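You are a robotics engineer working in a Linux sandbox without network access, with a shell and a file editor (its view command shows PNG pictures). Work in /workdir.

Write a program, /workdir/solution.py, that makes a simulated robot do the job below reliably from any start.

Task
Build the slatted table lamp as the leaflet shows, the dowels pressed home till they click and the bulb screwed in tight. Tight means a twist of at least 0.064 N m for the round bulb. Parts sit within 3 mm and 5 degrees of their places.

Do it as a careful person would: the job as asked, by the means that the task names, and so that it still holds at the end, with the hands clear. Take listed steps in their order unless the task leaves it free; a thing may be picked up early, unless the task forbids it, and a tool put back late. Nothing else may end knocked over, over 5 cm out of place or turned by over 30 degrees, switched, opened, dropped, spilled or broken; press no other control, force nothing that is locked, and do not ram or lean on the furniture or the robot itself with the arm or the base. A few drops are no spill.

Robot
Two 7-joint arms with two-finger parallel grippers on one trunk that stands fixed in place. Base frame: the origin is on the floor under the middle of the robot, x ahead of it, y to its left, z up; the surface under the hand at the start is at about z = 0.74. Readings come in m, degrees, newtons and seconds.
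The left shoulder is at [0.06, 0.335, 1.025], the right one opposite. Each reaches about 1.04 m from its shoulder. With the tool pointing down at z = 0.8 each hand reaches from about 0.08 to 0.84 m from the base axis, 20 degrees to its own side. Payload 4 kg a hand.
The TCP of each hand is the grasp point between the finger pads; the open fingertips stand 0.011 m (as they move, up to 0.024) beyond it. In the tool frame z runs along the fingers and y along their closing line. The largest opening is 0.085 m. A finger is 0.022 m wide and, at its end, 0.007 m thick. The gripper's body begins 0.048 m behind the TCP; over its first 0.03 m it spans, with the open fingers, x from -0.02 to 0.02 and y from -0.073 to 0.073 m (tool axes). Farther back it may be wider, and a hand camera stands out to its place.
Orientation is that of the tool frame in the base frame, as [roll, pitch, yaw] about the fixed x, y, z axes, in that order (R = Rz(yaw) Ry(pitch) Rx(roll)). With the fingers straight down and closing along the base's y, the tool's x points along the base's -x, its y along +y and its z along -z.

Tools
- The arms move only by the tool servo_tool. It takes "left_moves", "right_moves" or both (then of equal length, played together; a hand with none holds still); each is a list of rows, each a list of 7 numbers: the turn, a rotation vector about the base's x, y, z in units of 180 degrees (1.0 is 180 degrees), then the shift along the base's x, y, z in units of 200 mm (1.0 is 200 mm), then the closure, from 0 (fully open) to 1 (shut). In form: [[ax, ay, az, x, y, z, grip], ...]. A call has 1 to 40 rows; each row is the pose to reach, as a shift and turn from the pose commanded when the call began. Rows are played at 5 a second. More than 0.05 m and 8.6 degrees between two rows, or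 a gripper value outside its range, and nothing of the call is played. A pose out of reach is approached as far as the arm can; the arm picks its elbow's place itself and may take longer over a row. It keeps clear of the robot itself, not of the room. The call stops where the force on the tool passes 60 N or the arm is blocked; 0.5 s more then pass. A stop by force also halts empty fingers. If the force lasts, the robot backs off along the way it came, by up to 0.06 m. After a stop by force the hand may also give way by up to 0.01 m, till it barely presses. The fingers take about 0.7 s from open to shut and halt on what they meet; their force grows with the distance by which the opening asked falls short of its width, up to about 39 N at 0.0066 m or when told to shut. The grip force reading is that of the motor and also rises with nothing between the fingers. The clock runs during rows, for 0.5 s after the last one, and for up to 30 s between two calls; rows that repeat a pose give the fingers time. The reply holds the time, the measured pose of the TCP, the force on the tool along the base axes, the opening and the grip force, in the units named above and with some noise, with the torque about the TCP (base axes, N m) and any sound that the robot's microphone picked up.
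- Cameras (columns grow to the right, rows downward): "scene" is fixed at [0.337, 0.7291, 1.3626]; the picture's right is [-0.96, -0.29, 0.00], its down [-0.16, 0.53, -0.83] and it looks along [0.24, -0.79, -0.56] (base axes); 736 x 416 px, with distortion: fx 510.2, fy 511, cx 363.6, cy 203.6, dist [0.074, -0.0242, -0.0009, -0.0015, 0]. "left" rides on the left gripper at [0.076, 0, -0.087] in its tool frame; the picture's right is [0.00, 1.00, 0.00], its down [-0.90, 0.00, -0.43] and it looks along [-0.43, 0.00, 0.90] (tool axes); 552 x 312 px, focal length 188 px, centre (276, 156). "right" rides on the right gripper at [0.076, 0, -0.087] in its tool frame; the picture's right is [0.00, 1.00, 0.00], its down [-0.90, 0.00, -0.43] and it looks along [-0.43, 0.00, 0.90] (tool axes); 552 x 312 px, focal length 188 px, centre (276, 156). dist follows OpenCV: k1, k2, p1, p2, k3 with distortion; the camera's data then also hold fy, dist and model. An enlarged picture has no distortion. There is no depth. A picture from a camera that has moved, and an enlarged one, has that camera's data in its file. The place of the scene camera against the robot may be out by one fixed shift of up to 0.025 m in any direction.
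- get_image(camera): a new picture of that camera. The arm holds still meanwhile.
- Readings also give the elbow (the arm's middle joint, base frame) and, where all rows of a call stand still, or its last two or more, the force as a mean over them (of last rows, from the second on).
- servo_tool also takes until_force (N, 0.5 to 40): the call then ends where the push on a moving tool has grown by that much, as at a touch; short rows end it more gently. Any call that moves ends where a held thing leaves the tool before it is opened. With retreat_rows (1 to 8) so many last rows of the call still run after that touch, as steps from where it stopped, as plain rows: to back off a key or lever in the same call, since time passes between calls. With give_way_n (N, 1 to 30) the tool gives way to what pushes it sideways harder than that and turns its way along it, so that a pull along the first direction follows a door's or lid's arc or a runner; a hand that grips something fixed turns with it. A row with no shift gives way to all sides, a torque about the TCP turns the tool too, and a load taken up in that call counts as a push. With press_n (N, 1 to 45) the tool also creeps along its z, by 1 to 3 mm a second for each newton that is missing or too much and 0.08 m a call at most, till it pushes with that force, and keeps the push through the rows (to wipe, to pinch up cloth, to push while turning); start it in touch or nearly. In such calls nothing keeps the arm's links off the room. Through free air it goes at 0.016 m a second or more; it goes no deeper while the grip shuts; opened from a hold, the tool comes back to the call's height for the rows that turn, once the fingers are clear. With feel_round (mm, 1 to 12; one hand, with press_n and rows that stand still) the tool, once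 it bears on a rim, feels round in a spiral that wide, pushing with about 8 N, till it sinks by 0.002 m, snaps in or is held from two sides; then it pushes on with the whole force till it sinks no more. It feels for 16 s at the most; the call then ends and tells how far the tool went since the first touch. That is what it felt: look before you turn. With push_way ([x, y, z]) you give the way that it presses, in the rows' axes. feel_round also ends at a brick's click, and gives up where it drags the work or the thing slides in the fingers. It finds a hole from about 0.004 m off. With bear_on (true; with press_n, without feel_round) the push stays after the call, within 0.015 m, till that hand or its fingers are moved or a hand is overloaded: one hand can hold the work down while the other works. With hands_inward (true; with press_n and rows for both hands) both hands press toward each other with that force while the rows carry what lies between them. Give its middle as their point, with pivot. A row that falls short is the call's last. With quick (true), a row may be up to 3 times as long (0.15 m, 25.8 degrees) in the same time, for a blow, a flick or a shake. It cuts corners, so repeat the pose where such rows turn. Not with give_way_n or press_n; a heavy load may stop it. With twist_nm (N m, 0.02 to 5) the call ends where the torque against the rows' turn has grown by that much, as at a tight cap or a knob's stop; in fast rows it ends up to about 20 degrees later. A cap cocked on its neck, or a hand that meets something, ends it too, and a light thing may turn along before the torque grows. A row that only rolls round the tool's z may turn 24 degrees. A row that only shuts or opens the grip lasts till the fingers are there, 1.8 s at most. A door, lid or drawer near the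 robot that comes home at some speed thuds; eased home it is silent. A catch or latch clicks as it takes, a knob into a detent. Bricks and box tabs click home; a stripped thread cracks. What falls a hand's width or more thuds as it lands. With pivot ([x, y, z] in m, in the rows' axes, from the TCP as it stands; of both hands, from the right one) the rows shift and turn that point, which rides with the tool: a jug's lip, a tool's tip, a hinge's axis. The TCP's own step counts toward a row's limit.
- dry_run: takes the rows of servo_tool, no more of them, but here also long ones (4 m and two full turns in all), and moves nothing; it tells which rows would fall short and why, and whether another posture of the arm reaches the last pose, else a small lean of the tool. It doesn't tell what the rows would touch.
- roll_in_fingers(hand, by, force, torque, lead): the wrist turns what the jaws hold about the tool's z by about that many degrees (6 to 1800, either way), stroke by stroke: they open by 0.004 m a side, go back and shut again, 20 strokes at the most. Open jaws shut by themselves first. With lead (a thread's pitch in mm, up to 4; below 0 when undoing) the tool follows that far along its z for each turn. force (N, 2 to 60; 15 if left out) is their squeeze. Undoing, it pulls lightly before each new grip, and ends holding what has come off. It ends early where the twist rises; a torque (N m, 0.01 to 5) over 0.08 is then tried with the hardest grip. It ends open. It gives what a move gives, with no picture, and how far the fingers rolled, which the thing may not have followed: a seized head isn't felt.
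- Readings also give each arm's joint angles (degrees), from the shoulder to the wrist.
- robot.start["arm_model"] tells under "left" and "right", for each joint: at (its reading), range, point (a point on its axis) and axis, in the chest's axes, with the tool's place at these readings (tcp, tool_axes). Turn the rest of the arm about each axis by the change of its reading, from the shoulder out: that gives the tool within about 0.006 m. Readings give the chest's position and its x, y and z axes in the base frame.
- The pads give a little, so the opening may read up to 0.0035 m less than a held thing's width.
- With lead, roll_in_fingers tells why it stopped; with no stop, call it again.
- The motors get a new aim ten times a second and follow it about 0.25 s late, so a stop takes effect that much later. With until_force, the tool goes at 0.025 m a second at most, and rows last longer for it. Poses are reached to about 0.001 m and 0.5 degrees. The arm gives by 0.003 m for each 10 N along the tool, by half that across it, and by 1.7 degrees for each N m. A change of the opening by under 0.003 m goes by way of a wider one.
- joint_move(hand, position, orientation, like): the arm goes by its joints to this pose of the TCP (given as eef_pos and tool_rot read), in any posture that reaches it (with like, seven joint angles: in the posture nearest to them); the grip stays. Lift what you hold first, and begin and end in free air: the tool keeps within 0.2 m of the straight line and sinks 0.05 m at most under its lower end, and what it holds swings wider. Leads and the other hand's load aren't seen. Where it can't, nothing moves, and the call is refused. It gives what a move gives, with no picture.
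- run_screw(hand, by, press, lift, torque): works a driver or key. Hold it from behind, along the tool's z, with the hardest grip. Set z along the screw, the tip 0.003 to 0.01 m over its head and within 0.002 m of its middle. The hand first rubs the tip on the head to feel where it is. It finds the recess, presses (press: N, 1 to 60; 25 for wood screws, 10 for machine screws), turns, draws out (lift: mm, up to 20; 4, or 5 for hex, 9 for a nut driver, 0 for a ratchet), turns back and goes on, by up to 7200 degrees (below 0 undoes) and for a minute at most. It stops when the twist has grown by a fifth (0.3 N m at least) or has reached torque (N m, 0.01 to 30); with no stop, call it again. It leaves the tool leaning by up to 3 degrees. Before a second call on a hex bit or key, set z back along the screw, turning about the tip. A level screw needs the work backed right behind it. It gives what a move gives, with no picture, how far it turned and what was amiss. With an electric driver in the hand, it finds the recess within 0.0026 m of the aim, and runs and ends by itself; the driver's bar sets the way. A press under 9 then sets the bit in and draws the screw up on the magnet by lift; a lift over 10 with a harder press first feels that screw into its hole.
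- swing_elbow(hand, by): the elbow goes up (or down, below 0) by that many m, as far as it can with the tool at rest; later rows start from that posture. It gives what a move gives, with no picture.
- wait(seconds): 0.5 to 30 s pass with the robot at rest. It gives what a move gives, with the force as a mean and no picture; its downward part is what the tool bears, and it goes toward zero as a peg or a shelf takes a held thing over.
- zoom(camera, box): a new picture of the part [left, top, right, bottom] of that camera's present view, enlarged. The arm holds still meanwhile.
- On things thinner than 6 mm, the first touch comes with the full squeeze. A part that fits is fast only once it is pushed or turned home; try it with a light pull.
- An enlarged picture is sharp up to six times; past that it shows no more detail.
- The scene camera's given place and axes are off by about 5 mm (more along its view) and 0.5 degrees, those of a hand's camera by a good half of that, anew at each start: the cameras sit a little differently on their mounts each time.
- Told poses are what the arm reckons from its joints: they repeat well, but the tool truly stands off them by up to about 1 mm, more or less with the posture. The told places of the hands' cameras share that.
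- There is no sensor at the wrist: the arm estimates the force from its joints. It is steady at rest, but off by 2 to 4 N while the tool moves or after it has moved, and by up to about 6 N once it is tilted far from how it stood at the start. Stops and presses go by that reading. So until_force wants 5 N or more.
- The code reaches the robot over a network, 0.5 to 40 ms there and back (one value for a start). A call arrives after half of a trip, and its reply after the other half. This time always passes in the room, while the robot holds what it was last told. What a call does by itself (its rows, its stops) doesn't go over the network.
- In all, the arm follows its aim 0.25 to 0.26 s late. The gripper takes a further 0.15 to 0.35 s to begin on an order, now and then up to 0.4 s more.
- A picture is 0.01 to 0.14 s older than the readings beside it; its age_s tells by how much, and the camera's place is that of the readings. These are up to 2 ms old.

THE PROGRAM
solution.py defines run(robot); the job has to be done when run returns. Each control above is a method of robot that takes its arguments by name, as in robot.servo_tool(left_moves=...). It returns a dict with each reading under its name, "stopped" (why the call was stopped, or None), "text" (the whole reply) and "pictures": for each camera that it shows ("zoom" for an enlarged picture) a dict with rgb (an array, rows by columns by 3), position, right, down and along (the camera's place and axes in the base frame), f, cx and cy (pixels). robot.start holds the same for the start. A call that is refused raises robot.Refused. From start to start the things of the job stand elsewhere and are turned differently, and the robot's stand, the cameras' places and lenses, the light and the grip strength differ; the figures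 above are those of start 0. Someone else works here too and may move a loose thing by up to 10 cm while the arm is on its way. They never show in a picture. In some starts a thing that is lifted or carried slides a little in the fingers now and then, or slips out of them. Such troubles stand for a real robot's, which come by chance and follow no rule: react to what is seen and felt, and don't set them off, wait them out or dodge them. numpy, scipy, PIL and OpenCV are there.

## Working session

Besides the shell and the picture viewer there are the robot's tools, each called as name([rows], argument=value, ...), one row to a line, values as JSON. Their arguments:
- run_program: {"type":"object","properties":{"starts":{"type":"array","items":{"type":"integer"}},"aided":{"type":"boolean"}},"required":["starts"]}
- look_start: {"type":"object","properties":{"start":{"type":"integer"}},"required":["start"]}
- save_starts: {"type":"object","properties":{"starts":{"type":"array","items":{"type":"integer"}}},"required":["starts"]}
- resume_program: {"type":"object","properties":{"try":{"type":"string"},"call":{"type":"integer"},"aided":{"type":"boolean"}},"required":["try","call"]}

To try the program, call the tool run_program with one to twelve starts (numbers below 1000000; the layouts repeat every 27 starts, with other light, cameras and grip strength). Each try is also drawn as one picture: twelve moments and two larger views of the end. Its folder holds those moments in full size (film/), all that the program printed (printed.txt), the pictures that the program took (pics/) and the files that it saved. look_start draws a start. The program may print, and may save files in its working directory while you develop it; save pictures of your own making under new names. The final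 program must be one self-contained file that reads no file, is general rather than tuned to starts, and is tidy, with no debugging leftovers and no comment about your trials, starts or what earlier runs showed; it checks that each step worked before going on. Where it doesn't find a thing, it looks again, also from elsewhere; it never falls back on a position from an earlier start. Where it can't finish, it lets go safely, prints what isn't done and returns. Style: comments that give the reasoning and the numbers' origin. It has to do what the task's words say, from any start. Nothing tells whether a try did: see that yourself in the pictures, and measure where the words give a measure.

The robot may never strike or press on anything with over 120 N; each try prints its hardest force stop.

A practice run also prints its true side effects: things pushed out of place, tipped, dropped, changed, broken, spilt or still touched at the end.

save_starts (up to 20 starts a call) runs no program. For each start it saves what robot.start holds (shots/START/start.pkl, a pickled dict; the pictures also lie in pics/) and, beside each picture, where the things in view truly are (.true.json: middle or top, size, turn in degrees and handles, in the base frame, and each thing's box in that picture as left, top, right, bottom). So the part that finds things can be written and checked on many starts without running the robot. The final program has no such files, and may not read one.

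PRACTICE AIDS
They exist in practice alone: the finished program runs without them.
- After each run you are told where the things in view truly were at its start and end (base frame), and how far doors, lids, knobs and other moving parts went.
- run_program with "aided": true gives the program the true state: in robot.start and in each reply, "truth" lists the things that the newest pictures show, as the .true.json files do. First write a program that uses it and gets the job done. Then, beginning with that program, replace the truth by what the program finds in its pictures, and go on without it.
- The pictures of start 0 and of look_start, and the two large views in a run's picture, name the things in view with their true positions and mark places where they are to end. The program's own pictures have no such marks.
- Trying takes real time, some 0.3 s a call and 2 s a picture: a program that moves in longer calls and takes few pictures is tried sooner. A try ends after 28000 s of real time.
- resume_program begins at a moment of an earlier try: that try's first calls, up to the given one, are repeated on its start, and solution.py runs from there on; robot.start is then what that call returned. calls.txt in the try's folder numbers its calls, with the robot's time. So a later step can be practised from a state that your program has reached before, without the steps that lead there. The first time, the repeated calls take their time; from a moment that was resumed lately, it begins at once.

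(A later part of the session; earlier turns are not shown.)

```bash
cd /workdir; sed -n 1,300p src/80_job.py
```

```text
# ---------------------------------------------------------------- the job

# The leaflet's steps: the part, its place on the base, and the height over the table (mm) at
# which its underside first meets the lamp: the base's top, the socket, the bulb, the dowels.
Step = namedtuple('Step', 'shape place entry')
STEPS = [Step(DOWEL, flat(x * MM, y * MM, 10 * MM), 26) for x, y in HOLES]
STEPS += [Step(BULB, flat(0, 0, 35 * MM), 56), Step(TUBE, flat(0, 0, 26 * MM), 107)]
for level in (26, 70):
    STEPS += [Step(LONG, flat(0, y * MM, level * MM), 140) for y in (-45, 45)]
    STEPS += [Step(SHORT, flat(x * MM, 0, (level + 22) * MM, 90), 140) for x in (-65, 65)]
STEPS += [Step(FRAME, flat(0, 0, 114 * MM), 140)]

# From 0.37 m up, a picture shows a strip of the table 0.34 m deep and about 0.6 m wide well.
STATIONS = [(0.45, 0.33), (0.78, 0.33), (0.78, 0.02), (0.45, 0.02),
            (0.45, -0.17), (0.78, -0.17), (0.78, -0.48), (0.45, -0.48)]
# The fingers come down this much wider than a part; the second is for tight places.
SPARES = (14 * MM, 8 * MM)
# Where a part doesn't enter, it is tried again beside the measured place (mm).
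NUDGES = [(0, 0), (0, 0), (1.5, 0), (-1.5, 0), (0, 1.5), (0, -1.5)]
# Where a thing really is, over 0.65 of its lines lie on edges, and elsewhere under 0.5.
SURE = 0.58
# Where to press on each part, in mm from its middle; the first that leaves the hand room.
PUSHES = {'dowel': (0,), 'tube shade': (26,), 'long slat': (42, 34, 20), 'short slat': (22, 12, 0), 'frame': (68,)}
THREAD = 9 * MM     # the bulb sinks by this as it is screwed in: 2.5 turns of a 3.6 mm thread
TRIES = 10


class Unfinished(Exception):
    """The job can't be taken further."""


class Scene:
    """What is where on the table, kept up to date with the hand cameras."""

    def __init__(self, robot):
        readings = dict(robot.start)
        self.arms = [Arm(robot, readings, name) for name in ('left', 'right')]
        self.arm = self.arms[0]                         # the one at work; the other is parked
        self.things, self.clutter = [], np.zeros((0, 3))
        self.missing = [BASE, RACK] + [step.shape for step in STEPS]
        self.last_seen = {}                             # where to look first for what is lost
        self.facing = X                                 # the way that the base's x points, roughly

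    def use(self, arm):
        if arm is not self.arm:
            self.arm.park()
            self.arm = arm
        return arm

    def others(self, *these):
        return [t for t in self.things if t not in these and all(t is not arm.load for arm in self.arms)]

    def known(self, name):
        return [thing for thing in self.things if thing.name == name]

    def lose(self, thing):
        self.things.remove(thing)
        self.missing.append(thing.shape)
        self.last_seen[thing.name] = thing.middle
        if thing.name == 'base':
            self.facing = thing.T[:3, 0]

    def adopt(self, pictures, clutter):
        for thing in discover(self.missing, pictures, self.others(), clutter):
            # The base looks the same turned half round, which a push won't have done to it.
            if thing.name == 'base' and thing.T[:3, 0] @ self.facing < 0:
                thing.T = thing.T @ turned('z', 180)
            self.things.append(thing)
            self.missing.remove(thing.shape)

    def view(self, spot, height=0.37, yaw=0.0, arm=None):
        self.use(arm or self.arms[int(spot[1] < -0.08)]).look_at(spot, height, yaw)
        return self.arm.photo()

    def tour(self, stations, again=False):
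        """Pictures from the stations; from other places and sides if they are taken again."""
        if again:
            return [self.view((x - 0.03, y + 0.06), 0.33, 45 * np.sign(-y - 0.02)) for x, y in stations]
        return [self.view(station) for station in stations]

    def survey(self):
        """Look over the whole table, and calibrate each camera on the way."""
        pictures = []
        for arm in self.arms:
            arm.park()
        for arm, stations in zip(self.arms, (STATIONS[:4], STATIONS[4:])):
            self.use(arm).fingers(WIDE)
            pictures += self.tour(stations)
            self.calibrate(arm, pictures)
        self.adopt(pictures, self.clutter)
        if self.missing:
            pictures = self.tour(STATIONS[::-1], again=True)
            self.adopt(pictures, self.clutter)
        self.clutter = map_clutter(pictures, self.things)
        return True

    def calibrate(self, arm, pictures):
        """Views of the base from opposite sides show the camera's shift, from two heights its tilt."""
        further = (self.view(spot, height, 0, arm) for height in (0.4, 0.32)
                   for spot in product((0.45, 0.7), (-0.12, 0.12)))
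        # The camera may sit so far out along its view that the base seems of another size.
        for picture, depth in ((p, d) for p in chain(pictures[::-1], further) for d in (0, 7, -7)):
            arm.mount = pose(depth * MM * UP)
            for base in discover([BASE], [picture], [], self.clutter):
                easy, views = arm.easy_yaw(tool_pose(base.middle, 0)), []
                for twist, height in ((0, 0.42), (105, 0.28), (0, 0.28), (-105, 0.28)):
                    arm.look_at(base.middle, height, easy + twist)
                    views.append(arm.photo(base.corners))
                if calibrate(arm, views, base) > 0.75:
                    return
        raise Unfinished('the base was not found')

    def refresh(self):
        """Check a wide picture against what is known; tells whether anything has moved."""
        picture = self.arm.photo()
        moved = [t for t in self.others() if t.shape is not RACK and emptiness(t, picture) > 0.25]
        for thing in moved:
            self.lose(thing)
        if self.missing:
            self.adopt([picture], self.clutter)
        return bool(moved)

    def lacks(self, name):
        return any(shape.name == name for shape in self.missing)

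    def seek_strays(self):
        """Look for each newly lost thing where it was last seen, from up to three sides."""
        while self.last_seen:
            (name, spot), pictures = self.last_seen.popitem(), []
            for yaw in (0, 50, -50):
                if self.lacks(name):
                    pictures.append(self.view(spot, 0.36, yaw))
                    self.adopt(pictures, self.clutter)

    def find(self, name):
        """The known things of a name; if there is none, the whole table is searched."""
        if not self.known(name):
            self.seek_strays()
        for again in (False, True):
            if not self.known(name):
                pictures = self.tour(STATIONS, again)
                self.adopt(pictures, self.clutter)
        if not self.known(name):
            self.adopt(pictures, self.clutter[:0])      # it may have been taken for clutter
        if not self.known(name):
            raise Unfinished(f'no {name} was found')
        return self.known(name)

    @property
    def lamp(self):
        return self.find('base')[0]

    def measure(self, thing):
        """Fit a thing on the table anew to a close picture, or lose it."""
        picture = self.arm.photo(thing.corners)
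        guesses = [thing]
        if thing.shape in (LONG, SHORT) and abs(thing.T[2, 0]) < 0.5:
            rest = POSTURES[thing.name][int(upright(thing))][0]
            guesses.append(Thing(thing.shape, flat(*thing.middle[:2], TABLE, heading(thing.T[:3, 0])) @ rest))
        fits = [fit(guess, [picture], self.others(thing), sliding(guess)) for guess in guesses]
        before = thing.corners
        thing.T, share, count = first_best(fits, 0.05)
        if share < SURE or count < 20 or emptiness(thing, picture) > 0.14:
            self.lose(thing)
            raise Trouble(f'the {thing.name} is not where it was')
        if norm(thing.corners - before, axis=1).max() > 6 * MM:
            raise Trouble(f'the {thing.name} lies otherwise than planned for')

    def measure_load(self, picture):
        """Fit the held part to a picture; tells whether it is seen there.

        Mostly it sits as it was gripped. Else its weight or a push has made it slide up or down
        between the pads and swing about them; the base also turns about its round socket.
        """
        arm, held = self.arm, picture.in_front[1]
        pads = tool_pose(apply(arm.T, UP * (fingertip(arm.width) - PAD)), tool_yaw(arm.T))
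        found = first_best([fit(held, [picture], self.others(), freedoms(
            pads, held.shape.radius, x=1, y=1, z=slide, X=0.5, Y=slide, Z=10 if held.shape is BASE else 0.3))
            for slide in (0.3, 8, 30)], 0.1)
        if found.share > SURE:
            held.T = arm.load.T = found.T
            arm.grasp = inv(arm.T) @ found.T
        return found.share > SURE

    def measure_lamp(self, picture, *new):
        """Fit the lamp to a picture; tells whether it is still there, and loses it if not.

        Many of its edges have the same wood on both sides, so fewer of them show. Shifted along
        its length it would still match many, but the table would then show through it.
        """
        lamp = self.lamp
        lamp.T, share, count = fit(lamp, [picture], [*self.others(), *new], sliding(lamp))
        if share < 0.5 or count < 40 or emptiness(lamp, picture) > 0.04:
            self.lose(lamp)
        return lamp in self.things


class Job(Scene):
    """The handling of the parts, step by step."""

    def __init__(self, robot):
        super().__init__(robot)
        self.done = 0               # how many of the STEPS
        self.fast = False           # whether the present step's part is known to be home
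        self.site = None            # where the base is to stand, while it is being moved there
        self.origin = None          # where the load was picked up

    def plan(self, thing, goals, **limits):
        """A plan with room to spare, else a tight one, else one that doubts the clutter."""
        for spare, clutter in ((SPARES[0], self.clutter), (SPARES[1], self.clutter), (SPARES[1], self.clutter[:0])):
            found = plan(self.arms, thing, goals, self.others(thing), clutter, spare, **limits)
            if found:
                return found
        return None

    def pick(self, plan):
        """Look at the part from above and again from close by, then take it and lift it."""
        arm, thing, grasp = self.use(plan.arm), plan.thing, plan.grasp
        arm.travel(backed(thing.T @ grasp.hand, 0.1))
        if self.refresh():
            raise Trouble('something has been moved')
        arm.fingers(grasp.width + plan.spare)
        for distance in (0.05, 0.0):
            self.measure(thing)
            if not arm.feel(backed(thing.T @ grasp.hand, distance)):
                raise Trouble(f'the hand met something on its way to the {thing.name}')
            arm.settle(backed(thing.T @ grasp.hand, distance))
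        arm.fingers(0)
        if abs(arm.opening - grasp.width) > 4 * MM:
            arm.fingers(grasp.width + plan.spare)
            raise Trouble(f'the fingers missed the {thing.name}')
        self.origin = thing.T
        arm.load, arm.grasp, arm.width = thing, grasp.held, arm.opening
        arm.glide(raised(arm.T, 0.03))

    def release(self):
        self.arm.let_go()
        self.arm.glide(backed(self.arm.T, 0.05))

    def put_down(self, goal):
        """Set the load down on the table (or back in the rack) by feel."""
        arm, thing = self.arm, self.arm.load
        arm.travel(goal @ inv(arm.grasp))
        self.refresh()
        self.measure_load(arm.photo(thing.corners))
        if not room_for(Thing(thing.shape, goal), self.others(), self.clutter[:0]):
            raise Trouble(f'the place for the {thing.name} is taken')
        if arm.feel(raised(goal, 0.03) @ inv(arm.grasp)):
            arm.settle(raised(goal, 0.03) @ inv(arm.grasp))
            arm.feel(raised(goal, -1.5 * MM) @ inv(arm.grasp), step=2.5 * MM)
        if (thing.T - goal)[2, 3] > 5 * MM:
            raise Trouble(f'the {thing.name} did not come down to the table')
        self.release()
        thing.T = goal

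    def free_spots(self, thing):
        """Three places within easy reach where a thing can be gripped again from any side."""
        spots = np.array(list(product(np.arange(0.38, 0.67, 0.02), np.arange(-0.5, 0.41, 0.02))))
        planned = [Thing(BASE, self.site)] if self.site is not None else []
        taken = np.vstack([self.clutter] + [other.skin for other in self.others(thing) + planned])
        room = cKDTree(taken[:, :2]).query(spots)[0] - thing.shape.radius
        cost = (norm(spots - thing.middle[:2], axis=1) + norm(spots - (0.45, 0), axis=1)
                + 30 * np.maximum(0.05 - room, 0))
        return spots[cost.argsort()[:3]]

    def relocate(self, thing):
        """Bring a part to a free spot, and nearer to the posture that it has in the lamp.

        A hand can lean by 45 degrees to either side, so one move can tip a part up or lay it
        down. A slat on its side is stood on its end, to be gripped by its other two faces next.
        """
        rests, any_yaw = [], range(0, 360, 30)
        if thing.shape in (LONG, SHORT) and abs(thing.T[2, 1]) > 0.9:
            rests.append((lying(thing.shape, 'y', 90), any_yaw))
        elif thing.shape is not DOWEL:
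            rests.append((np.eye(4), any_yaw))
        if not upright(thing):
            # Failing that, it is laid with its top towards the robot, where it is easiest to tip.
            rests.append((POSTURES[thing.name][1][0], (150, 180, 210)))
        for rest, yaws in rests:
            found = self.plan(thing, [flat(*spot, TABLE, yaw) @ rest
                                      for spot in self.free_spots(thing) for yaw in yaws])
            if found:
                self.pick(found)
                return self.put_down(found.goal)
        return self.shove(thing)

    def shove(self, thing):
        """Push a part that leaves the fingers no room, with the shut hand, to where it does."""
        others = self.others(thing)
        length = heading(thing.T[:3, 2 if thing.shape in ROUND else 0])
        for way, turn, twist, lean, arm in product(
                (0.04, 0.07, 0.1, 0.13), (0, 180, 90, 270), (90, -90), (0, 15), self.arms):
            # The finger's back, 13 mm thick, starts 6 mm from the part and 5 mm over the table.
            along = turned('z', length + turn)[:3, 0]
            tip = thing.middle - along * (np.ptp(thing.corners @ along) / 2 + 19 * MM)
            hand = backed(tool_pose((*tip[:2], TABLE + 5 * MM), length + turn + twist, -lean * Y), fingertip(0))
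            shifts = [pose(along * s) for s in np.linspace(0, way + 6 * MM, 8)]
            swept = [Thing(t.shape, shift @ t.T) for t in (hand_at(hand, 0), thing) for shift in shifts]
            pushed = swept[-2]      # a little short of the end, in case the part lags
```

```bash
cd /workdir; sed -n 301,600p src/80_job.py
```

```text
            if (arm.strain(np.array(shifts) @ hand, 0.03, 58).max() < np.inf
                    and all(min(gap(t, others), t.distance(self.clutter)) > 2 * MM for t in swept[:8] + swept[9:])
                    and plan(self.arms, pushed, [pushed.T], others, self.clutter, SPARES[0], lean=22)):
                before = thing.T
                self.use(arm).travel(backed(hand, 0.06))
                arm.fingers(0)
                self.measure(thing)
                hand = thing.T @ inv(before) @ hand
                if not (arm.feel(hand) and arm.feel(shifts[-1] @ hand, force=2 * TOUCH)):
                    raise Trouble(f'the {thing.name} could not be pushed')
                thing.T = pose(along * way) @ thing.T
                arm.glide(pose(-6 * MM * along) @ arm.T)
                return arm.glide(backed(arm.T, 0.05))
        raise Unfinished(f'there is no way to grip the {thing.name}')

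    def recover(self):
        """After trouble: put back what is held, or note that it fell, and lift the hand clear."""
        for arm in self.arms:
            thing = arm.load
            if thing and not arm.slipped:
                with suppress(Trouble):
                    self.use(arm)
                    self.put_down(self.origin)
            if arm.load and not arm.slipped:
                with suppress(Trouble):
                    arm.feel(raised(arm.T, TABLE - thing.corners[:, 2].min()))
            if arm.load:
                arm.let_go()
                self.lose(thing)
        with suppress(Trouble):
            self.arm.glide(backed(self.arm.T, 0.02))
            self.arm.glide(self.arm.lifted(self.arm.T, SAFE))
            if self.arm.wound_up:
                self.arm.park()

    def persist(self, action):
        """Repeat an action till it tells that it is done."""
        for _ in range(TRIES):
            try:
                if action():
                    return
            except Trouble as trouble:
                print(f'Trying again: {trouble}.')
                self.recover()
        raise Unfinished('a step kept failing')

    # Step 1: the base

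    def crowd(self, site):
        """The things that would lie too near a lamp on this site to be gripped beside it.

        The hand is 69 mm wide to each side at the lamp's height, and the lamp's side stands
        11 mm within its base; the bulb and the shade are gripped early, and higher up.
        """
        def distance(points):
            return norm(np.maximum(np.abs(apply(inv(site), points)[:, :2]) - (0.088, 0.068), 0), axis=1).min()

        return [t for t in self.others(self.lamp) if distance(t.skin) < (0.025 if t.shape in ROUND else 0.045)]

    def choose_site(self):
        """The place for the base that takes the fewest moves, among those that both arms reach.

        With the fingers straight down over the dowels a hand reaches 0.70 m from its shoulder,
        and the lamp's farthest grip lies 0.08 m from its middle.
        """
        def cost(site):
            reach = max(norm(site[:2, 3] - arm.shoulder[:2]) for arm in self.arms)
            crowd = self.crowd(site) if reach < 0.615 else None
            if crowd is None or any(thing.shape in (RACK, DOWEL) for thing in crowd):
                return np.inf
            way = norm((site - now)[:2, 3]) + abs(wrap(heading(site[:3, 0]) - heading(now[:3, 0]), 180)) / 900
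            return len(crowd) + 1.2 * (site is not now) + way + reach

        now = self.lamp.T
        return min([now] + [flat(x, y, TABLE, yaw) for x, y, yaw in product(
            np.arange(0.4, 0.59, 0.02), np.arange(-0.1, 0.11, 0.02), range(0, 180, 15))], key=cost)

    def place_base(self):
        """One move towards a base that stands free on its site; tells whether it does."""
        self.seek_strays()
        base = self.lamp
        if self.site is None:
            self.site = self.choose_site()
        crowd = self.crowd(self.site)
        if crowd:
            self.relocate(crowd[0])
        elif norm((base.T - self.site)[:2, 3]) > 0.01 or abs(base.T[:3, 0] @ self.site[:3, 1]) > 0.1:
            found = self.plan(base, [self.site, self.site @ turned('z', 180)], lean=25)
            if not found:
                raise Unfinished('there is no way to grip the base')
            self.pick(found)
            self.put_down(found.goal)
        else:
            self.site = None
        return self.site is None

    # The other steps

    def bring(self, step):
        """Take a part to its place if one can go there straight, else move one to where it can."""
        self.seek_strays()
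        lamp = self.lamp
        seat = raised(step.place, THREAD if step.shape is BULB else 0)
        goals = [lamp.T @ seat @ turned('z', yaw) for yaw in range(0, 360, 15 if step.shape in ROUND else 180)]
        # Slats slide down the dowels by themselves; from under 60 mm they do so without a knock.
        limits = dict(rise=step.entry * MM - seat[2, 3] + 0.02, drop=0.0 if step.shape in ROUND else 0.06)
        parts = sorted(self.find(step.shape.name), key=lambda part: norm(part.middle - lamp.middle))
        for part in parts:
            found = self.plan(part, goals, lean=22 if upright(part) or part.shape is not DOWEL else 58, **limits)
            if found:
                seat = inv(lamp.T) @ found.goal
                self.pick(found)
                return self.insert(step, seat, limits['drop'])
        return self.relocate(parts[0])

    def sight(self):
        """Measure the load and the lamp in one picture, so that the camera's errors cancel."""
        lamp = self.lamp
        picture = self.arm.photo(np.vstack([lamp.corners, self.arm.load.corners]))
        if not self.measure_load(picture):
            raise Trouble(f'the {self.arm.load.name} is not seen in the hand as it was gripped')
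        return self.measure_lamp(picture)

    def insert(self, step, seat, most_drop):
        """Lower the load onto its seat, a pose in the lamp's frame, and let go of it there."""
        arm, part = self.arm, self.arm.load
        entry = step.entry * MM - step.place[2, 3] - (THREAD if step.shape is BULB else 0)

        def hand(rise, nudge=(0, 0)):
            return pose((*np.multiply(nudge, MM), rise)) @ self.lamp.T @ seat @ inv(arm.grasp)

        for nudge in NUDGES:
            # Over its hole, a dowel's tip is taken for the hole's rim; so it is seen 15 mm aside.
            above = hand(entry + 0.02)
            aside = above[:2, 1] * np.sign(above[:2, 1] @ (self.lamp.T - above)[:2, 3]) * 15 * (step.shape is DOWEL)
            if self.use(arm).off(above) > 0.035:
                arm.travel(hand(entry + 0.02, aside))
                if not self.sight():
                    continue
            if not (arm.feel(hand(entry + 8 * MM, aside)) and self.sight()):
                arm.glide(raised(arm.T, 0.02))
                continue
            drop = least_drop(hand(0), arm.width, self.others(), most_drop + 5 * MM)
            if drop is None:
                raise Trouble(f'the {part.name} has slid too far in the fingers')
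            arm.settle(hand(entry + 5 * MM, nudge))
            # 5 mm down, a part is past the chamfers, so it is in its hole or over its dowels.
            arm.heard = ''
            arm.feel(hand(max(entry - 9 * MM, drop), nudge), force=2 * TOUCH, step=2 * MM)
            if (arm.T - hand(entry))[2, 3] < -5 * MM:
                down = raised(arm.T, (hand(drop) - arm.T)[2, 3])
                if step.shape is not DOWEL:
                    arm.feel(raised(down, -1 * MM), force=2 * TOUCH, step=3 * MM)
                    break
                if self.press(down) or (arm.T - down)[2, 3] < 5 * MM:
                    break
            arm.glide(raised(arm.T, (hand(entry + 8 * MM) - arm.T)[2, 3]))
        else:
            raise Trouble(f'the {part.name} does not enter')
        self.release()
        self.lose(part)

    def press(self, seated):
        """Press a dowel till it clicks, at 10 to 12 N; the arm gives 3 mm for each 10 N."""
        self.arm.feel(raised(seated, -8 * MM), force=20, step=2 * MM)
        self.fast = 'snap' in self.arm.heard or 'click' in self.arm.heard
        return self.fast

    def inspect(self, step):
        """How far a step's part stands above its place, or None if it isn't on the lamp.

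        A slat is seen along its length, where the shade doesn't hide it, from either end.
        """
        lamp, arm = self.lamp, self.arm
        part = Thing(step.shape, lamp.T @ step.place)
        yaw, easy = tool_yaw(arm.T), arm.easy_yaw(tool_pose(part.middle, 0))
        yaw += wrap(heading(part.T[:3, 0]) - yaw, 180) * (step.shape not in ROUND)
        for twist in np.clip(wrap(yaw - easy + np.array([0, 180])), -135, 135):
            part.T = lamp.T @ step.place
            arm.travel(tool_pose((*part.middle[:2], SAFE + 0.04), easy + twist))
            picture = arm.photo(np.vstack([lamp.corners, part.corners]))
            found = fit(lamp, [picture], [*self.others(), part], sliding(lamp, 4))
            if found.share > SURE and found.count > 80:
                lamp.T = found.T
            # The parts have about 1 mm of play. A dowel's height is told by its click instead;
            # the others may have stuck anywhere on their way down from the entry.
            guesses = [(0, 0.1)] + [(rise, 16) for rise in range(16, step.entry - round(step.place[2, 3] / MM), 30)
                                    if step.shape is not DOWEL]
            fits = []
            for rise, reach in guesses:
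                part.T = raised(lamp.T @ step.place, rise * MM)
                fits.append(fit(part, [picture], self.others(), freedoms(
                    part.T, part.shape.radius, x=1.5, y=1.5, z=reach, X=1.5, Y=1.5, Z=1.5)))
            found = first_best(fits, 0.15)
            if found.share > SURE and found.count > 15:
                return (found.T - lamp.T @ step.place)[2, 3]
        if not self.measure_lamp(picture):
            raise Trouble('the lamp has been moved')
        return None

    def screw_in(self, proud):
        """Turn the bulb till the twist reaches 0.1 N m, well over the 0.064 N m asked for."""
        arm = self.arm
        globe = self.lamp.T[:3, 3] + UP * (0.087 + proud)
        hand = tool_pose(globe + 5 * MM * UP, arm.easy_yaw(tool_pose(globe, 0)))
        arm.travel(backed(hand, 0.06))
        arm.fingers(0.04 + SPARES[0])
        if not self.measure_lamp(arm.photo(self.lamp.corners), Thing(BULB, pose(globe - 0.052 * UP))):
            raise Trouble('the lamp has been moved')
        hand[:2, 3] = self.lamp.T[:2, 3]
        if not arm.feel(hand):
            raise Trouble('the hand met something on its way to the bulb')
        arm.settle(hand)
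        arm.fingers(0)
        if arm.opening < 0.03:          # from above, the empty socket looks like the 40 mm globe
            arm.glide(backed(arm.T, 0.05))
            return self.bring(STEPS[self.done])
        reply = arm.call('roll_in_fingers', hand=arm.name, by=1200, force=15, torque=0.1, lead=3.6)
        self.fast = 'rose to the torque' in reply['text']
        arm.fingers(0.04 + SPARES[0])
        arm.glide(backed(arm.T, 0.05))

    def push_home(self, step, proud):
        """Press on a part with the shut fingertips: on both its ends, as it may be stuck askew."""
        arm, part = self.arm, Thing(step.shape, self.lamp.T @ step.place)
        top, heights = part.corners[:, 2].max(), []
        for side in (1,) if step.shape is DOWEL else (1, -1):
            options = []
            for x, turn, lean in product(PUSHES[part.name], range(0, 360, 90), (0, 12, 24)):
                spot = (*apply(part.T, side * x * MM * X)[:2], top)
                outward = np.cross(UP, unit(np.multiply(spot - self.lamp.middle, (1, 1, 0))))
                options.append(backed(tool_pose(spot, heading(part.T[:3, 0]) + turn, lean * outward), fingertip(0)))
            hand = next((T for T in options if arm.strain(T, 0.1, 30) < np.inf
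                         and gap(hand_at(T, 0), self.others()) > 1.5 * MM), None)
            if hand is None:
                continue
            arm.travel(raised(hand, proud + 0.02))
            arm.fingers(0)
            arm.heard = ''
            arm.feel(raised(hand, proud + 5 * MM))
            if step.shape is DOWEL:
                self.press(hand)
            else:
                arm.feel(raised(hand, -4 * MM), force=2 * TOUCH, step=2 * MM)
            heights.append((arm.T - hand)[2, 3])
            arm.glide(raised(arm.T, 0.02))
        if step.shape is not DOWEL:
            self.fast = max(heights, default=np.inf) < 2.5 * MM

    def advance(self):
        """One move towards the next step's part in its place; tells whether it is there."""
        step = STEPS[self.done]
        proud = self.inspect(step) if step.shape in self.missing else None
        if proud is None:
            # The frame's height, found by touch, is the check on the whole stack under it.
            self.fast = step.shape in (TUBE, LONG, SHORT)
            self.bring(step)
        elif self.fast and proud < 4 * MM:
            self.missing.remove(step.shape)
            self.lamp.shape = self.lamp.shape.plus(step.shape, step.place)
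            self.done += 1
            return True
        elif step.shape is BULB:
            self.screw_in(proud)
        else:
            self.push_home(step, proud)
        return False

    def build(self):
        self.persist(self.survey)
        self.persist(self.place_base)
        while self.done < len(STEPS):
            self.persist(self.advance)


def run(robot):
    job = Job(robot)
    try:
        job.build()
        print('The lamp is built.')
    except (Unfinished, Trouble, robot.Refused) as reason:
        left = ', '.join(step.shape.name for step in STEPS[job.done:])
        print(f'Stopped, because {reason}. Not fitted: {left}.')
        with suppress(Unfinished, Trouble, robot.Refused):
            job.recover()
    for arm in job.arms:
        with suppress(Trouble, robot.Refused):
            arm.park()
```

```bash
cd /workdir; cat dev/hooks.py dev/off.py dev/lg.sh dev/ed.py dev/stat.py dev/build.sh; ls runs
```

```text
# ======================================================= DEV HOOKS (not part of the final file)
import time as _time, traceback as _tb, sys as _sys, pickle as _pk
_LOG = open('log.txt', 'w', buffering=1)
_S = dict(n=0, t=0.0, truth=None, depth=0, pic=0, job=None)
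_TN = {'base': 'lamp base', 'bulb': 'round bulb', 'frame': 'lamp frame', 'dowel': 'beech dowel'}
np.set_printoptions(precision=1, suppress=True, linewidth=200)


def _log(*a):
    print(f"{_S['n']:4d} {_S['t']:6.1f} " + ' ' * _S['depth'], *a, file=_LOG)


class _Robot:
    def __init__(s, r):
        s.r, s.start, s.Refused = r, r.start, r.Refused

    def __getattr__(s, tool):
        def f(**k):
            rep = getattr(s.r, tool)(**k)
            _S['n'] += 1
            _S['t'] = rep.get('t', _S['t'])
            if rep.get('truth') and rep.get('pictures'):
                _S['truth'] = rep['truth']
            if rep.get('pictures'):
                _S['pic'] += 1
            heard = [l for l in rep['text'].splitlines() if l.startswith('heard')]
            if tool in ('servo_tool', 'roll_in_fingers', 'joint_move'):
                h = k.get('hand') or ('left' if 'left_moves' in k else 'right')
                rows = len(k.get(h + '_moves', []))
                _log(f". {h[0]}{rows}{'u%g' % k['until_force'] if 'until_force' in k else ''}", np.array(rep[h + '_eef_pos']) * 1000,
                     np.array(rep[h + '_tool_rot']).round(), 'F', np.array(rep[h + '_contact_force']), 'w%.1f' % (1000 * rep[h + '_grip_width']),
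                     'j1 %.0f j2 %.0f j7 %.0f' % tuple(rep[h + '_joint angles'][i] for i in (0, 1, 6)), ('STOP ' + (str(rep['stopped'])[11:17] if 'changed' in rep['stopped'] else rep['stopped'][:150])) if rep['stopped'] else '', *heard)
                if tool != 'servo_tool' or (rep['stopped'] and 'changed' not in str(rep['stopped'])):
                    _log('TEXT', [l for l in rep['text'].splitlines() if not l.startswith(('left_', 'right_', 'chest', 't:'))])
            elif heard:
                _log(*heard)
            return rep
        return f


def _err(thing):
    if not _S['truth']:
        return ''
    ts = [t for t in _S['truth'] if t['name'] == _TN.get(thing.name, thing.name)]
    if not ts:
        return 'no truth'
    mid = apply(thing.T, (0, 0, 0.028)) if thing.name == 'base' else thing.middle
    t = min(ts, key=lambda t: norm(t['centre'] - mid))
    tilt = np.degrees(np.arccos(min(1, abs(thing.T[2, 2]))))
    return f"err {(mid - t['centre']) * 1000}" + ('' if thing.shape in ROUND else f" yaw {wrap(heading(thing.T[:3, 0]) - t['yaw'], 180):.1f}") + f" tilt {tilt:.1f}/{t['tilt']}"


def _draw(p, things, others, name):
    k = 1100 / p.size[0]
    im = cv2.resize(np.uint8(p.rgb), None, fx=k, fy=k, interpolation=cv2.INTER_CUBIC)
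    for t in things:
        tr = Trace(t, p, others)
        if len(tr.lines):
            tr.match(np.eye(4), 0.8)
            for q, f in zip(tr.pixels, tr.found):
                cv2.circle(im, np.int32(((q + 0.5) * k - 0.5) * 16), 22, (0, 0, 255) if f else (255, 0, 0), -1, cv2.LINE_AA, 4)
    cv2.imwrite(name, im[..., ::-1], [cv2.IMWRITE_JPEG_QUALITY, 80])


_fit0 = fit


def fit(thing, pictures, others, motion):
    r = _fit0(thing, pictures, others, motion)
    who = _sys._getframe(1).f_code.co_name
    who = _sys._getframe(2).f_code.co_name if who == '<listcomp>' else who
    if who not in ('judge', 'calibrate'):
        new = Thing(thing.shape, r[0])
        _log(f"FIT {who} {thing.name} share {r[1]:.2f} n {r[2]} moved {(new.middle - thing.middle) * 1000} {rotvec(r[0] @ inv(thing.T))}", _err(new))
        p = pictures[0]
        keep = p.in_front
        p.in_front = [t for t in keep if t is not thing]
        if 0: _draw(p, [new], [o for o in others if o is not thing], f"f{_S['n']:04d}_{who}_{thing.name.split()[0]}.jpg")
        p.in_front = keep
    return r


_cal0 = calibrate


def calibrate(arm, pictures, thing):
    r = _cal0(arm, pictures, thing)
    _log(f'CAL {arm.name} share {r:.2f}', arm.mount[:3, 3] * 1000, rotvec(arm.mount).round(2).tolist(), _err(thing))
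    return r


_disc0 = discover


def discover(shapes, pictures, known, clutter):
    t0 = _time.process_time()
    r = _disc0(shapes, pictures, known, clutter)
    _log(f'DISC {len(shapes)} wanted {len(pictures)} pics {_time.process_time() - t0:.1f}s:', *[f'{t.name}{(t.middle * 1000).round().astype(int)}' for t in r])
    return r


def _desc(a):
    if isinstance(a, Plan):
        p, q = a.thing.T @ a.grasp.hand, a.goal @ inv(a.grasp.held)
        return f"{a.arm.name} {a.thing.name} at {a.thing.middle * 1000} grip {a.grasp.hand[:3, 3] * 1000} lean {norm(tool_lean(p)):.0f}/{norm(tool_lean(q)):.0f} yaw {tool_yaw(p):.0f}/{tool_yaw(q):.0f} spare {a.spare * 1000:.0f}"
    if isinstance(a, Thing):
        return f'{a.name}{(a.middle * 1000).round()}'
    if isinstance(a, Step):
        return f'{a.shape.name}'
    if isinstance(a, np.ndarray) and a.shape == (4, 4):
        return f'{a[:3, 3] * 1000}y{heading(a[:3, 0]):.0f}'
    if isinstance(a, (float, np.floating)):
        return f'{a:.4f}'
    return str(a) if isinstance(a, (str, bool, int, np.bool_, type(None))) else '_'


def _wrap(cls, name):
    f0 = getattr(cls, name, None)
    if f0 is None:
        return

    def f(self, *a, **k):
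        _log('>', name, *map(_desc, a))
        _S['depth'] += 1
        t0 = _time.process_time()
        try:
            r = f0(self, *a, **k)
        except Exception as e:
            if not hasattr(e, 'told'):
                e.told = 1
                _log('!!', type(e).__name__, e)
            raise
        finally:
            _S['depth'] -= 1
        if r is not None:
            _log('<', name, _desc(r), f'cpu {_time.process_time() - t0:.1f}')
        return r
    setattr(cls, name, f)


for _n in 'survey seek_strays lose pick put_down relocate recover choose_site bring insert press inspect screw_in push_home release shove'.split():
    _wrap(Job, _n)
_photo0, _play0, _init0 = Arm.photo, Arm.play, Job.__init__


def _init(self, robot):
    _init0(self, robot)
    _S['job'] = self


def _photo(self, points=None):
    p, j = _photo0(self, points), _S['job']
    _pk.dump(dict(png=cv2.imencode('.png', np.uint8(p.rgb))[1], told=p.told, f=p.f, centre=p.centre, arm=self.name, T=self.T, opening=self.opening, mount=self.mount,
                  load=self.load and (self.load.name, self.load.T), width=self.width, things=[(t.name, t.T) for t in j.others()], done=j.done, truth=_S['truth'],
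                  missing=[s.name for s in j.missing], who=_sys._getframe(1).f_code.co_name), open(f"p{_S['n']:04d}.pkl", 'wb'))
    return p


def _play(self, poses, **k):
    r = _play0(self, poses, **k)
    if not r and self.off(poses[-1]) > 0.0025:
        _log('   off', (self.T - poses[-1])[:3, 3] * 1000, rotvec(self.T @ inv(poses[-1])))
    return r


Arm.photo, Arm.play, Job.__init__ = _photo, _play, _init
_adv0 = Job.advance


def _adv(self):
    if _S.get('done') != self.done:
        _S['done'] = self.done
        _log(f'===== STEP {self.done} {STEPS[self.done].shape.name}')
        _pk.dump(dict(things=[(t.name, t.T) for t in self.things], clutter=self.clutter, missing=[s.name for s in self.missing], done=self.done,
                      mounts=[a.mount for a in self.arms], n=_S['n'], arm=self.arm.name, closure=[a.closure for a in self.arms]), open(f'state{self.done}.pkl', 'wb'))
    return _adv0(self)


Job.advance = _adv
_run0 = run


def run(robot):
    t0 = _time.time()
    try:
        _run0(_Robot(robot))
    except Exception:
        _log(_tb.format_exc())
        print(_tb.format_exc()[-600:])
    print(f"calls {_S['n']} pics {_S['pic']} t {_S['t']:.0f} real {_time.time() - t0:.0f} cpu {_time.process_time():.0f}")
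# offline helpers
import glob, pickle, time, sys
exec(''.join(open(f).read() for f in sorted(glob.glob('/workdir/src/*.py'))))
from PIL import Image
np.set_printoptions(precision=4,suppress=True,linewidth=200)
class FA:
    def __init__(s): s.mount=np.eye(4)
NAMES={'lamp base':BASE,'tube shade':TUBE,'round bulb':BULB,'long slat':LONG,'short slat':SHORT,'lamp frame':FRAME,'beech dowel':DOWEL}
def survey(s):
    S=pickle.load(open(f'/workdir/runs/007_start{s}/survey.pkl','rb')); A={'left':FA(),'right':FA()}
    P=[Picture(e['pic'],A[e['hand']],[hand_at(e['T'],min(e['w'],0.085))]) for e in S]
    tr={}
    for e in S:
        for t in e['truth'] or []:
            if t['name'] in NAMES: tr[(t['name'],tuple(t['centre']))]=Thing(NAMES[t['name']],flat(*t['centre'][:2],t['foot_top_z'][0],t['yaw']))
    return P,list(tr.values()),A
def draw(p,things,scale=2,others=(),hand=False):
    im=cv2.resize(np.uint8(p.rgb),None,fx=scale,fy=scale,interpolation=cv2.INTER_CUBIC)
    for t in things:
        tr=Trace(t,p,[o for o in [*things,*others,*p.in_front] if o is not t])
        if len(tr.lines)==0: continue
        tr.match(np.eye(4),0.8)
        for q,f in zip(tr.pixels,tr.found): cv2.circle(im,np.int32(((q+0.5)*scale-0.5)*16),14,(0,0,255) if f else (255,0,0),-1,cv2.LINE_AA,4)
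    if hand:
        h=p.in_front[0]
        for c in h.shape.solids[:7]:
            w=apply(h.T,c); H=ConvexHull(w); seg=chop(w[np.vstack([H.simplices[:,:2],H.simplices[:,1:],H.simplices[:,::2]])],0.002).reshape(-1,3)
            seg=seg[apply(inv(p.T),seg)[:,2]>0.01]
            if len(seg): cv2.polylines(im,[cv2.convexHull(np.int32((p.project(seg)+0.5)*scale))],True,(255,255,0),1)
    return im
def save(ims,cols,out='/tmp/m.png'):
    while len(ims)%cols: ims.append(0*ims[0])
    Image.fromarray(np.vstack([np.hstack(ims[i:i+cols]) for i in range(0,len(ims),cols)])).save(out)
def calib_truth(P,T,A):
    mount=freedoms(np.eye(4),0.57,**dict.fromkeys('xyzXYZ',3))
    for n,a in A.items():
        PP=[p for p in P if p.arm is a]; num=np.zeros(6)
        G=[t for t in T if t.shape in(BASE,LONG,SHORT,FRAME)]
        trs=[]
        for p in PP:
            for t in G:
                tr=Trace(t,p,[o for o in T+p.in_front if o is not t])
                if len(tr.lines)>40: trs.append((tr,fit(t,[p],T,sliding(t,8))[0]))
        for g in (1.5,1.0):
            for tr,M in trs: tr.match(M if g>1.2 else np.eye(4),g)
            num=least_squares(lambda n:np.concatenate([n]+[t.misfit(np.eye(4),t.picture.told@mount(n)) for t,_ in trs]),num,loss='soft_l1',f_scale=2).x
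            a.mount=mount(num)
        a.num=num
def csurvey(s):
    P,T,A=survey(s); f=f'/tmp/cal{s}.pkl'
    try: M=pickle.load(open(f,'rb'))
    except Exception: calib_truth(P,T,A); M={n:a.mount for n,a in A.items()}; pickle.dump(M,open(f,'wb')); print(s,[a.num.round(1) for a in A.values()])
    for n in A: A[n].mount=M[n]
    return P,T,A
import json, os
LENS=np.eye(4); LENS[:3,3]=(0.076,0,-0.087); LENS[:3,:3]=np.transpose([(0,1,0),(-0.9026,0,-0.4305),(-0.4305,0,0.9026)])
def rawpics(run,mounts=None,w=0.085):
    A={'left':FA(),'right':FA()}; P=[]
    for k,m in zip(A,mounts or []): A[k].mount=m
    for f in sorted(glob.glob(f'/workdir/runs/{run}/pics/*.json'),key=lambda f:int(os.path.basename(f).split('_')[0])):
        nm=os.path.basename(f)[:-5].split('_')[1]
        if nm not in A or os.path.basename(f).startswith('000'): continue
        d=json.load(open(f)); d['rgb']=np.array(Image.open(f[:-4]+'png').convert('RGB')); d.setdefault('f',188); d.setdefault('cx',276); d.setdefault('cy',156)
        p=Picture(d,A[nm],[]); p.in_front=[hand_at(p.told@inv(LENS),w)]; p.file=f; P.append(p)
    return P
SH={s.name:s for s in (BASE,RACK,FRAME,TUBE,BULB,DOWEL,LONG,SHORT)}
def lampshape(done):
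    s=BASE
    for st in STEPS[:done]: s=s.plus(st.shape,st.place)
    return s
def loadpic(f):
    d=pickle.load(open(f,'rb')); a=FA(); a.mount=d['mount']; t=d['told']
    data=dict(rgb=cv2.imdecode(d['png'],1),f=d['f'],cx=d['centre'][0],cy=d['centre'][1],position=t[:3,3],right=t[:3,0],down=t[:3,1],along=t[:3,2])
    p=Picture(data,a,[hand_at(d['T'],d['opening'])]+([Thing(SH[d['load'][0]],d['load'][1])] if d['load'] else []))
    p.d=d; p.things=[Thing(lampshape(d['done']) if n=='base' else SH[n],T) for n,T in d['things']]
    return p
#!/bin/bash
# log without the plain moves:  lg.sh RUNDIR [from] [to] [width]
awk -v a=${2:-0} -v b=${3:-99999} '$1+0>=a && $1+0<=b' $1/log.txt | grep -v '^ *[0-9]* *[0-9.]* *\. [lr][0-9]* .* j7 [-0-9]* *$' | sed -e 's/  */ /g' -e 's/\[ /[/g' -e 's/ \]/]/g' | cut -c1-${4:-170}
def sub(f,a,b):
    s=open(f).read(); assert s.count(a)==1,(f,a,s.count(a)); open(f,'w').write(s.replace(a,b))
def span(f,a,b,new):
    s=open(f).read(); assert s.count(a)==1,(f,a,s.count(a)); i=s.index(a); j=s.index(b,i+1) if b else len(s); open(f,'w').write(s[:i]+new+s[j:])
HD,PO,S,V,D,A,P,J=['/workdir/src/'+n+'.py' for n in '10_head 20_pose 30_shapes 40_vision 50_detect 60_arm 70_plan 80_job'.split()]; H='/workdir/dev/hooks.py'
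import sys,re,glob,numpy as np,collections
np.set_printoptions(precision=2,suppress=True)
D=collections.defaultdict(list)
for f in glob.glob(f'/workdir/runs/{sys.argv[1]}*/log.txt'):
    step=-1; seen=set()
    for l in open(f):
        m=re.search(r'STEP (\d+)',l)
        if m: step=int(m[1])
        m=re.search(r'(\d+) +[\d.]+ +FIT (\w+) ([a-z ]+) share ([\d.]+) n (\d+)',l)
        if m:
            if (m[1],m[2]) in seen: continue
            seen.add((m[1],m[2]))
            e=re.search(r'err \[([^\]]*)\]',l); e=np.array(e[1].split(),float) if e else np.full(3,np.nan)
            D[m[2],m[3]+(f'{step:02d}' if m[2]=='measure_lamp' else '')].append((float(m[4]),int(m[5]),np.hypot(*e[:2]),abs(e[2])))
for k in sorted(D):
    a=np.array(D[k]); q=lambda c,p:np.nanpercentile(a[:,c],p)
    print(*k,len(a),'share',q(0,[0,10,50]),'n',q(1,[0,50]).astype(int),'xy',q(2,[50,90]).round(1),'z',q(3,[50,90]).round(1))
#!/bin/bash
cd /workdir; cat src/*.py > solution.py; [ "$1" = dev ] && cat dev/hooks.py >> solution.py; python3 -m py_compile solution.py; wc -l solution.py
002_start0
003_start0
004_start13
005_start13
006_start13
007_start27
007_start28
007_start29
007_start30
007_start31
007_start32
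007_start33
007_start34
007_start35
007_start36
007_start37
007_start38
008_start7
009_start0
010_start0
010_start1
010_start10
010_start6
011_start0
011_start1
011_start10
011_start11
011_start2
011_start3
011_start4
011_start5
011_start6
011_start7
011_start8
011_start9
012_start12
012_start13
012_start3
012_start5
012_start54
012_start55
012_start56
012_start58
012_start60
012_start61
012_start62
012_start64
```

```bash
cd /workdir; dev/lg.sh runs/012_start3 | tail -n 75 | head -n 60
```

```text
bash: dev/lg.sh: Permission denied
```

```bash
cd /workdir; grep -n "STEP\|!!" runs/012_start3/log.txt; dev/lg.sh runs/012_start13 | tail -n 50
```

```text
95:  89  215.3  ===== STEP 0 dowel
141: 114  260.6  ===== STEP 1 dowel
191: 143  308.8  ===== STEP 2 dowel
244: 172  359.8  ===== STEP 3 dowel
289: 198  407.2  ===== STEP 4 bulb
361: 242  556.4  ===== STEP 5 tube shade
403: 266  595.1  ===== STEP 6 long slat
446: 288  633.6  ===== STEP 7 long slatbash: dev/lg.sh: Permission denied
```

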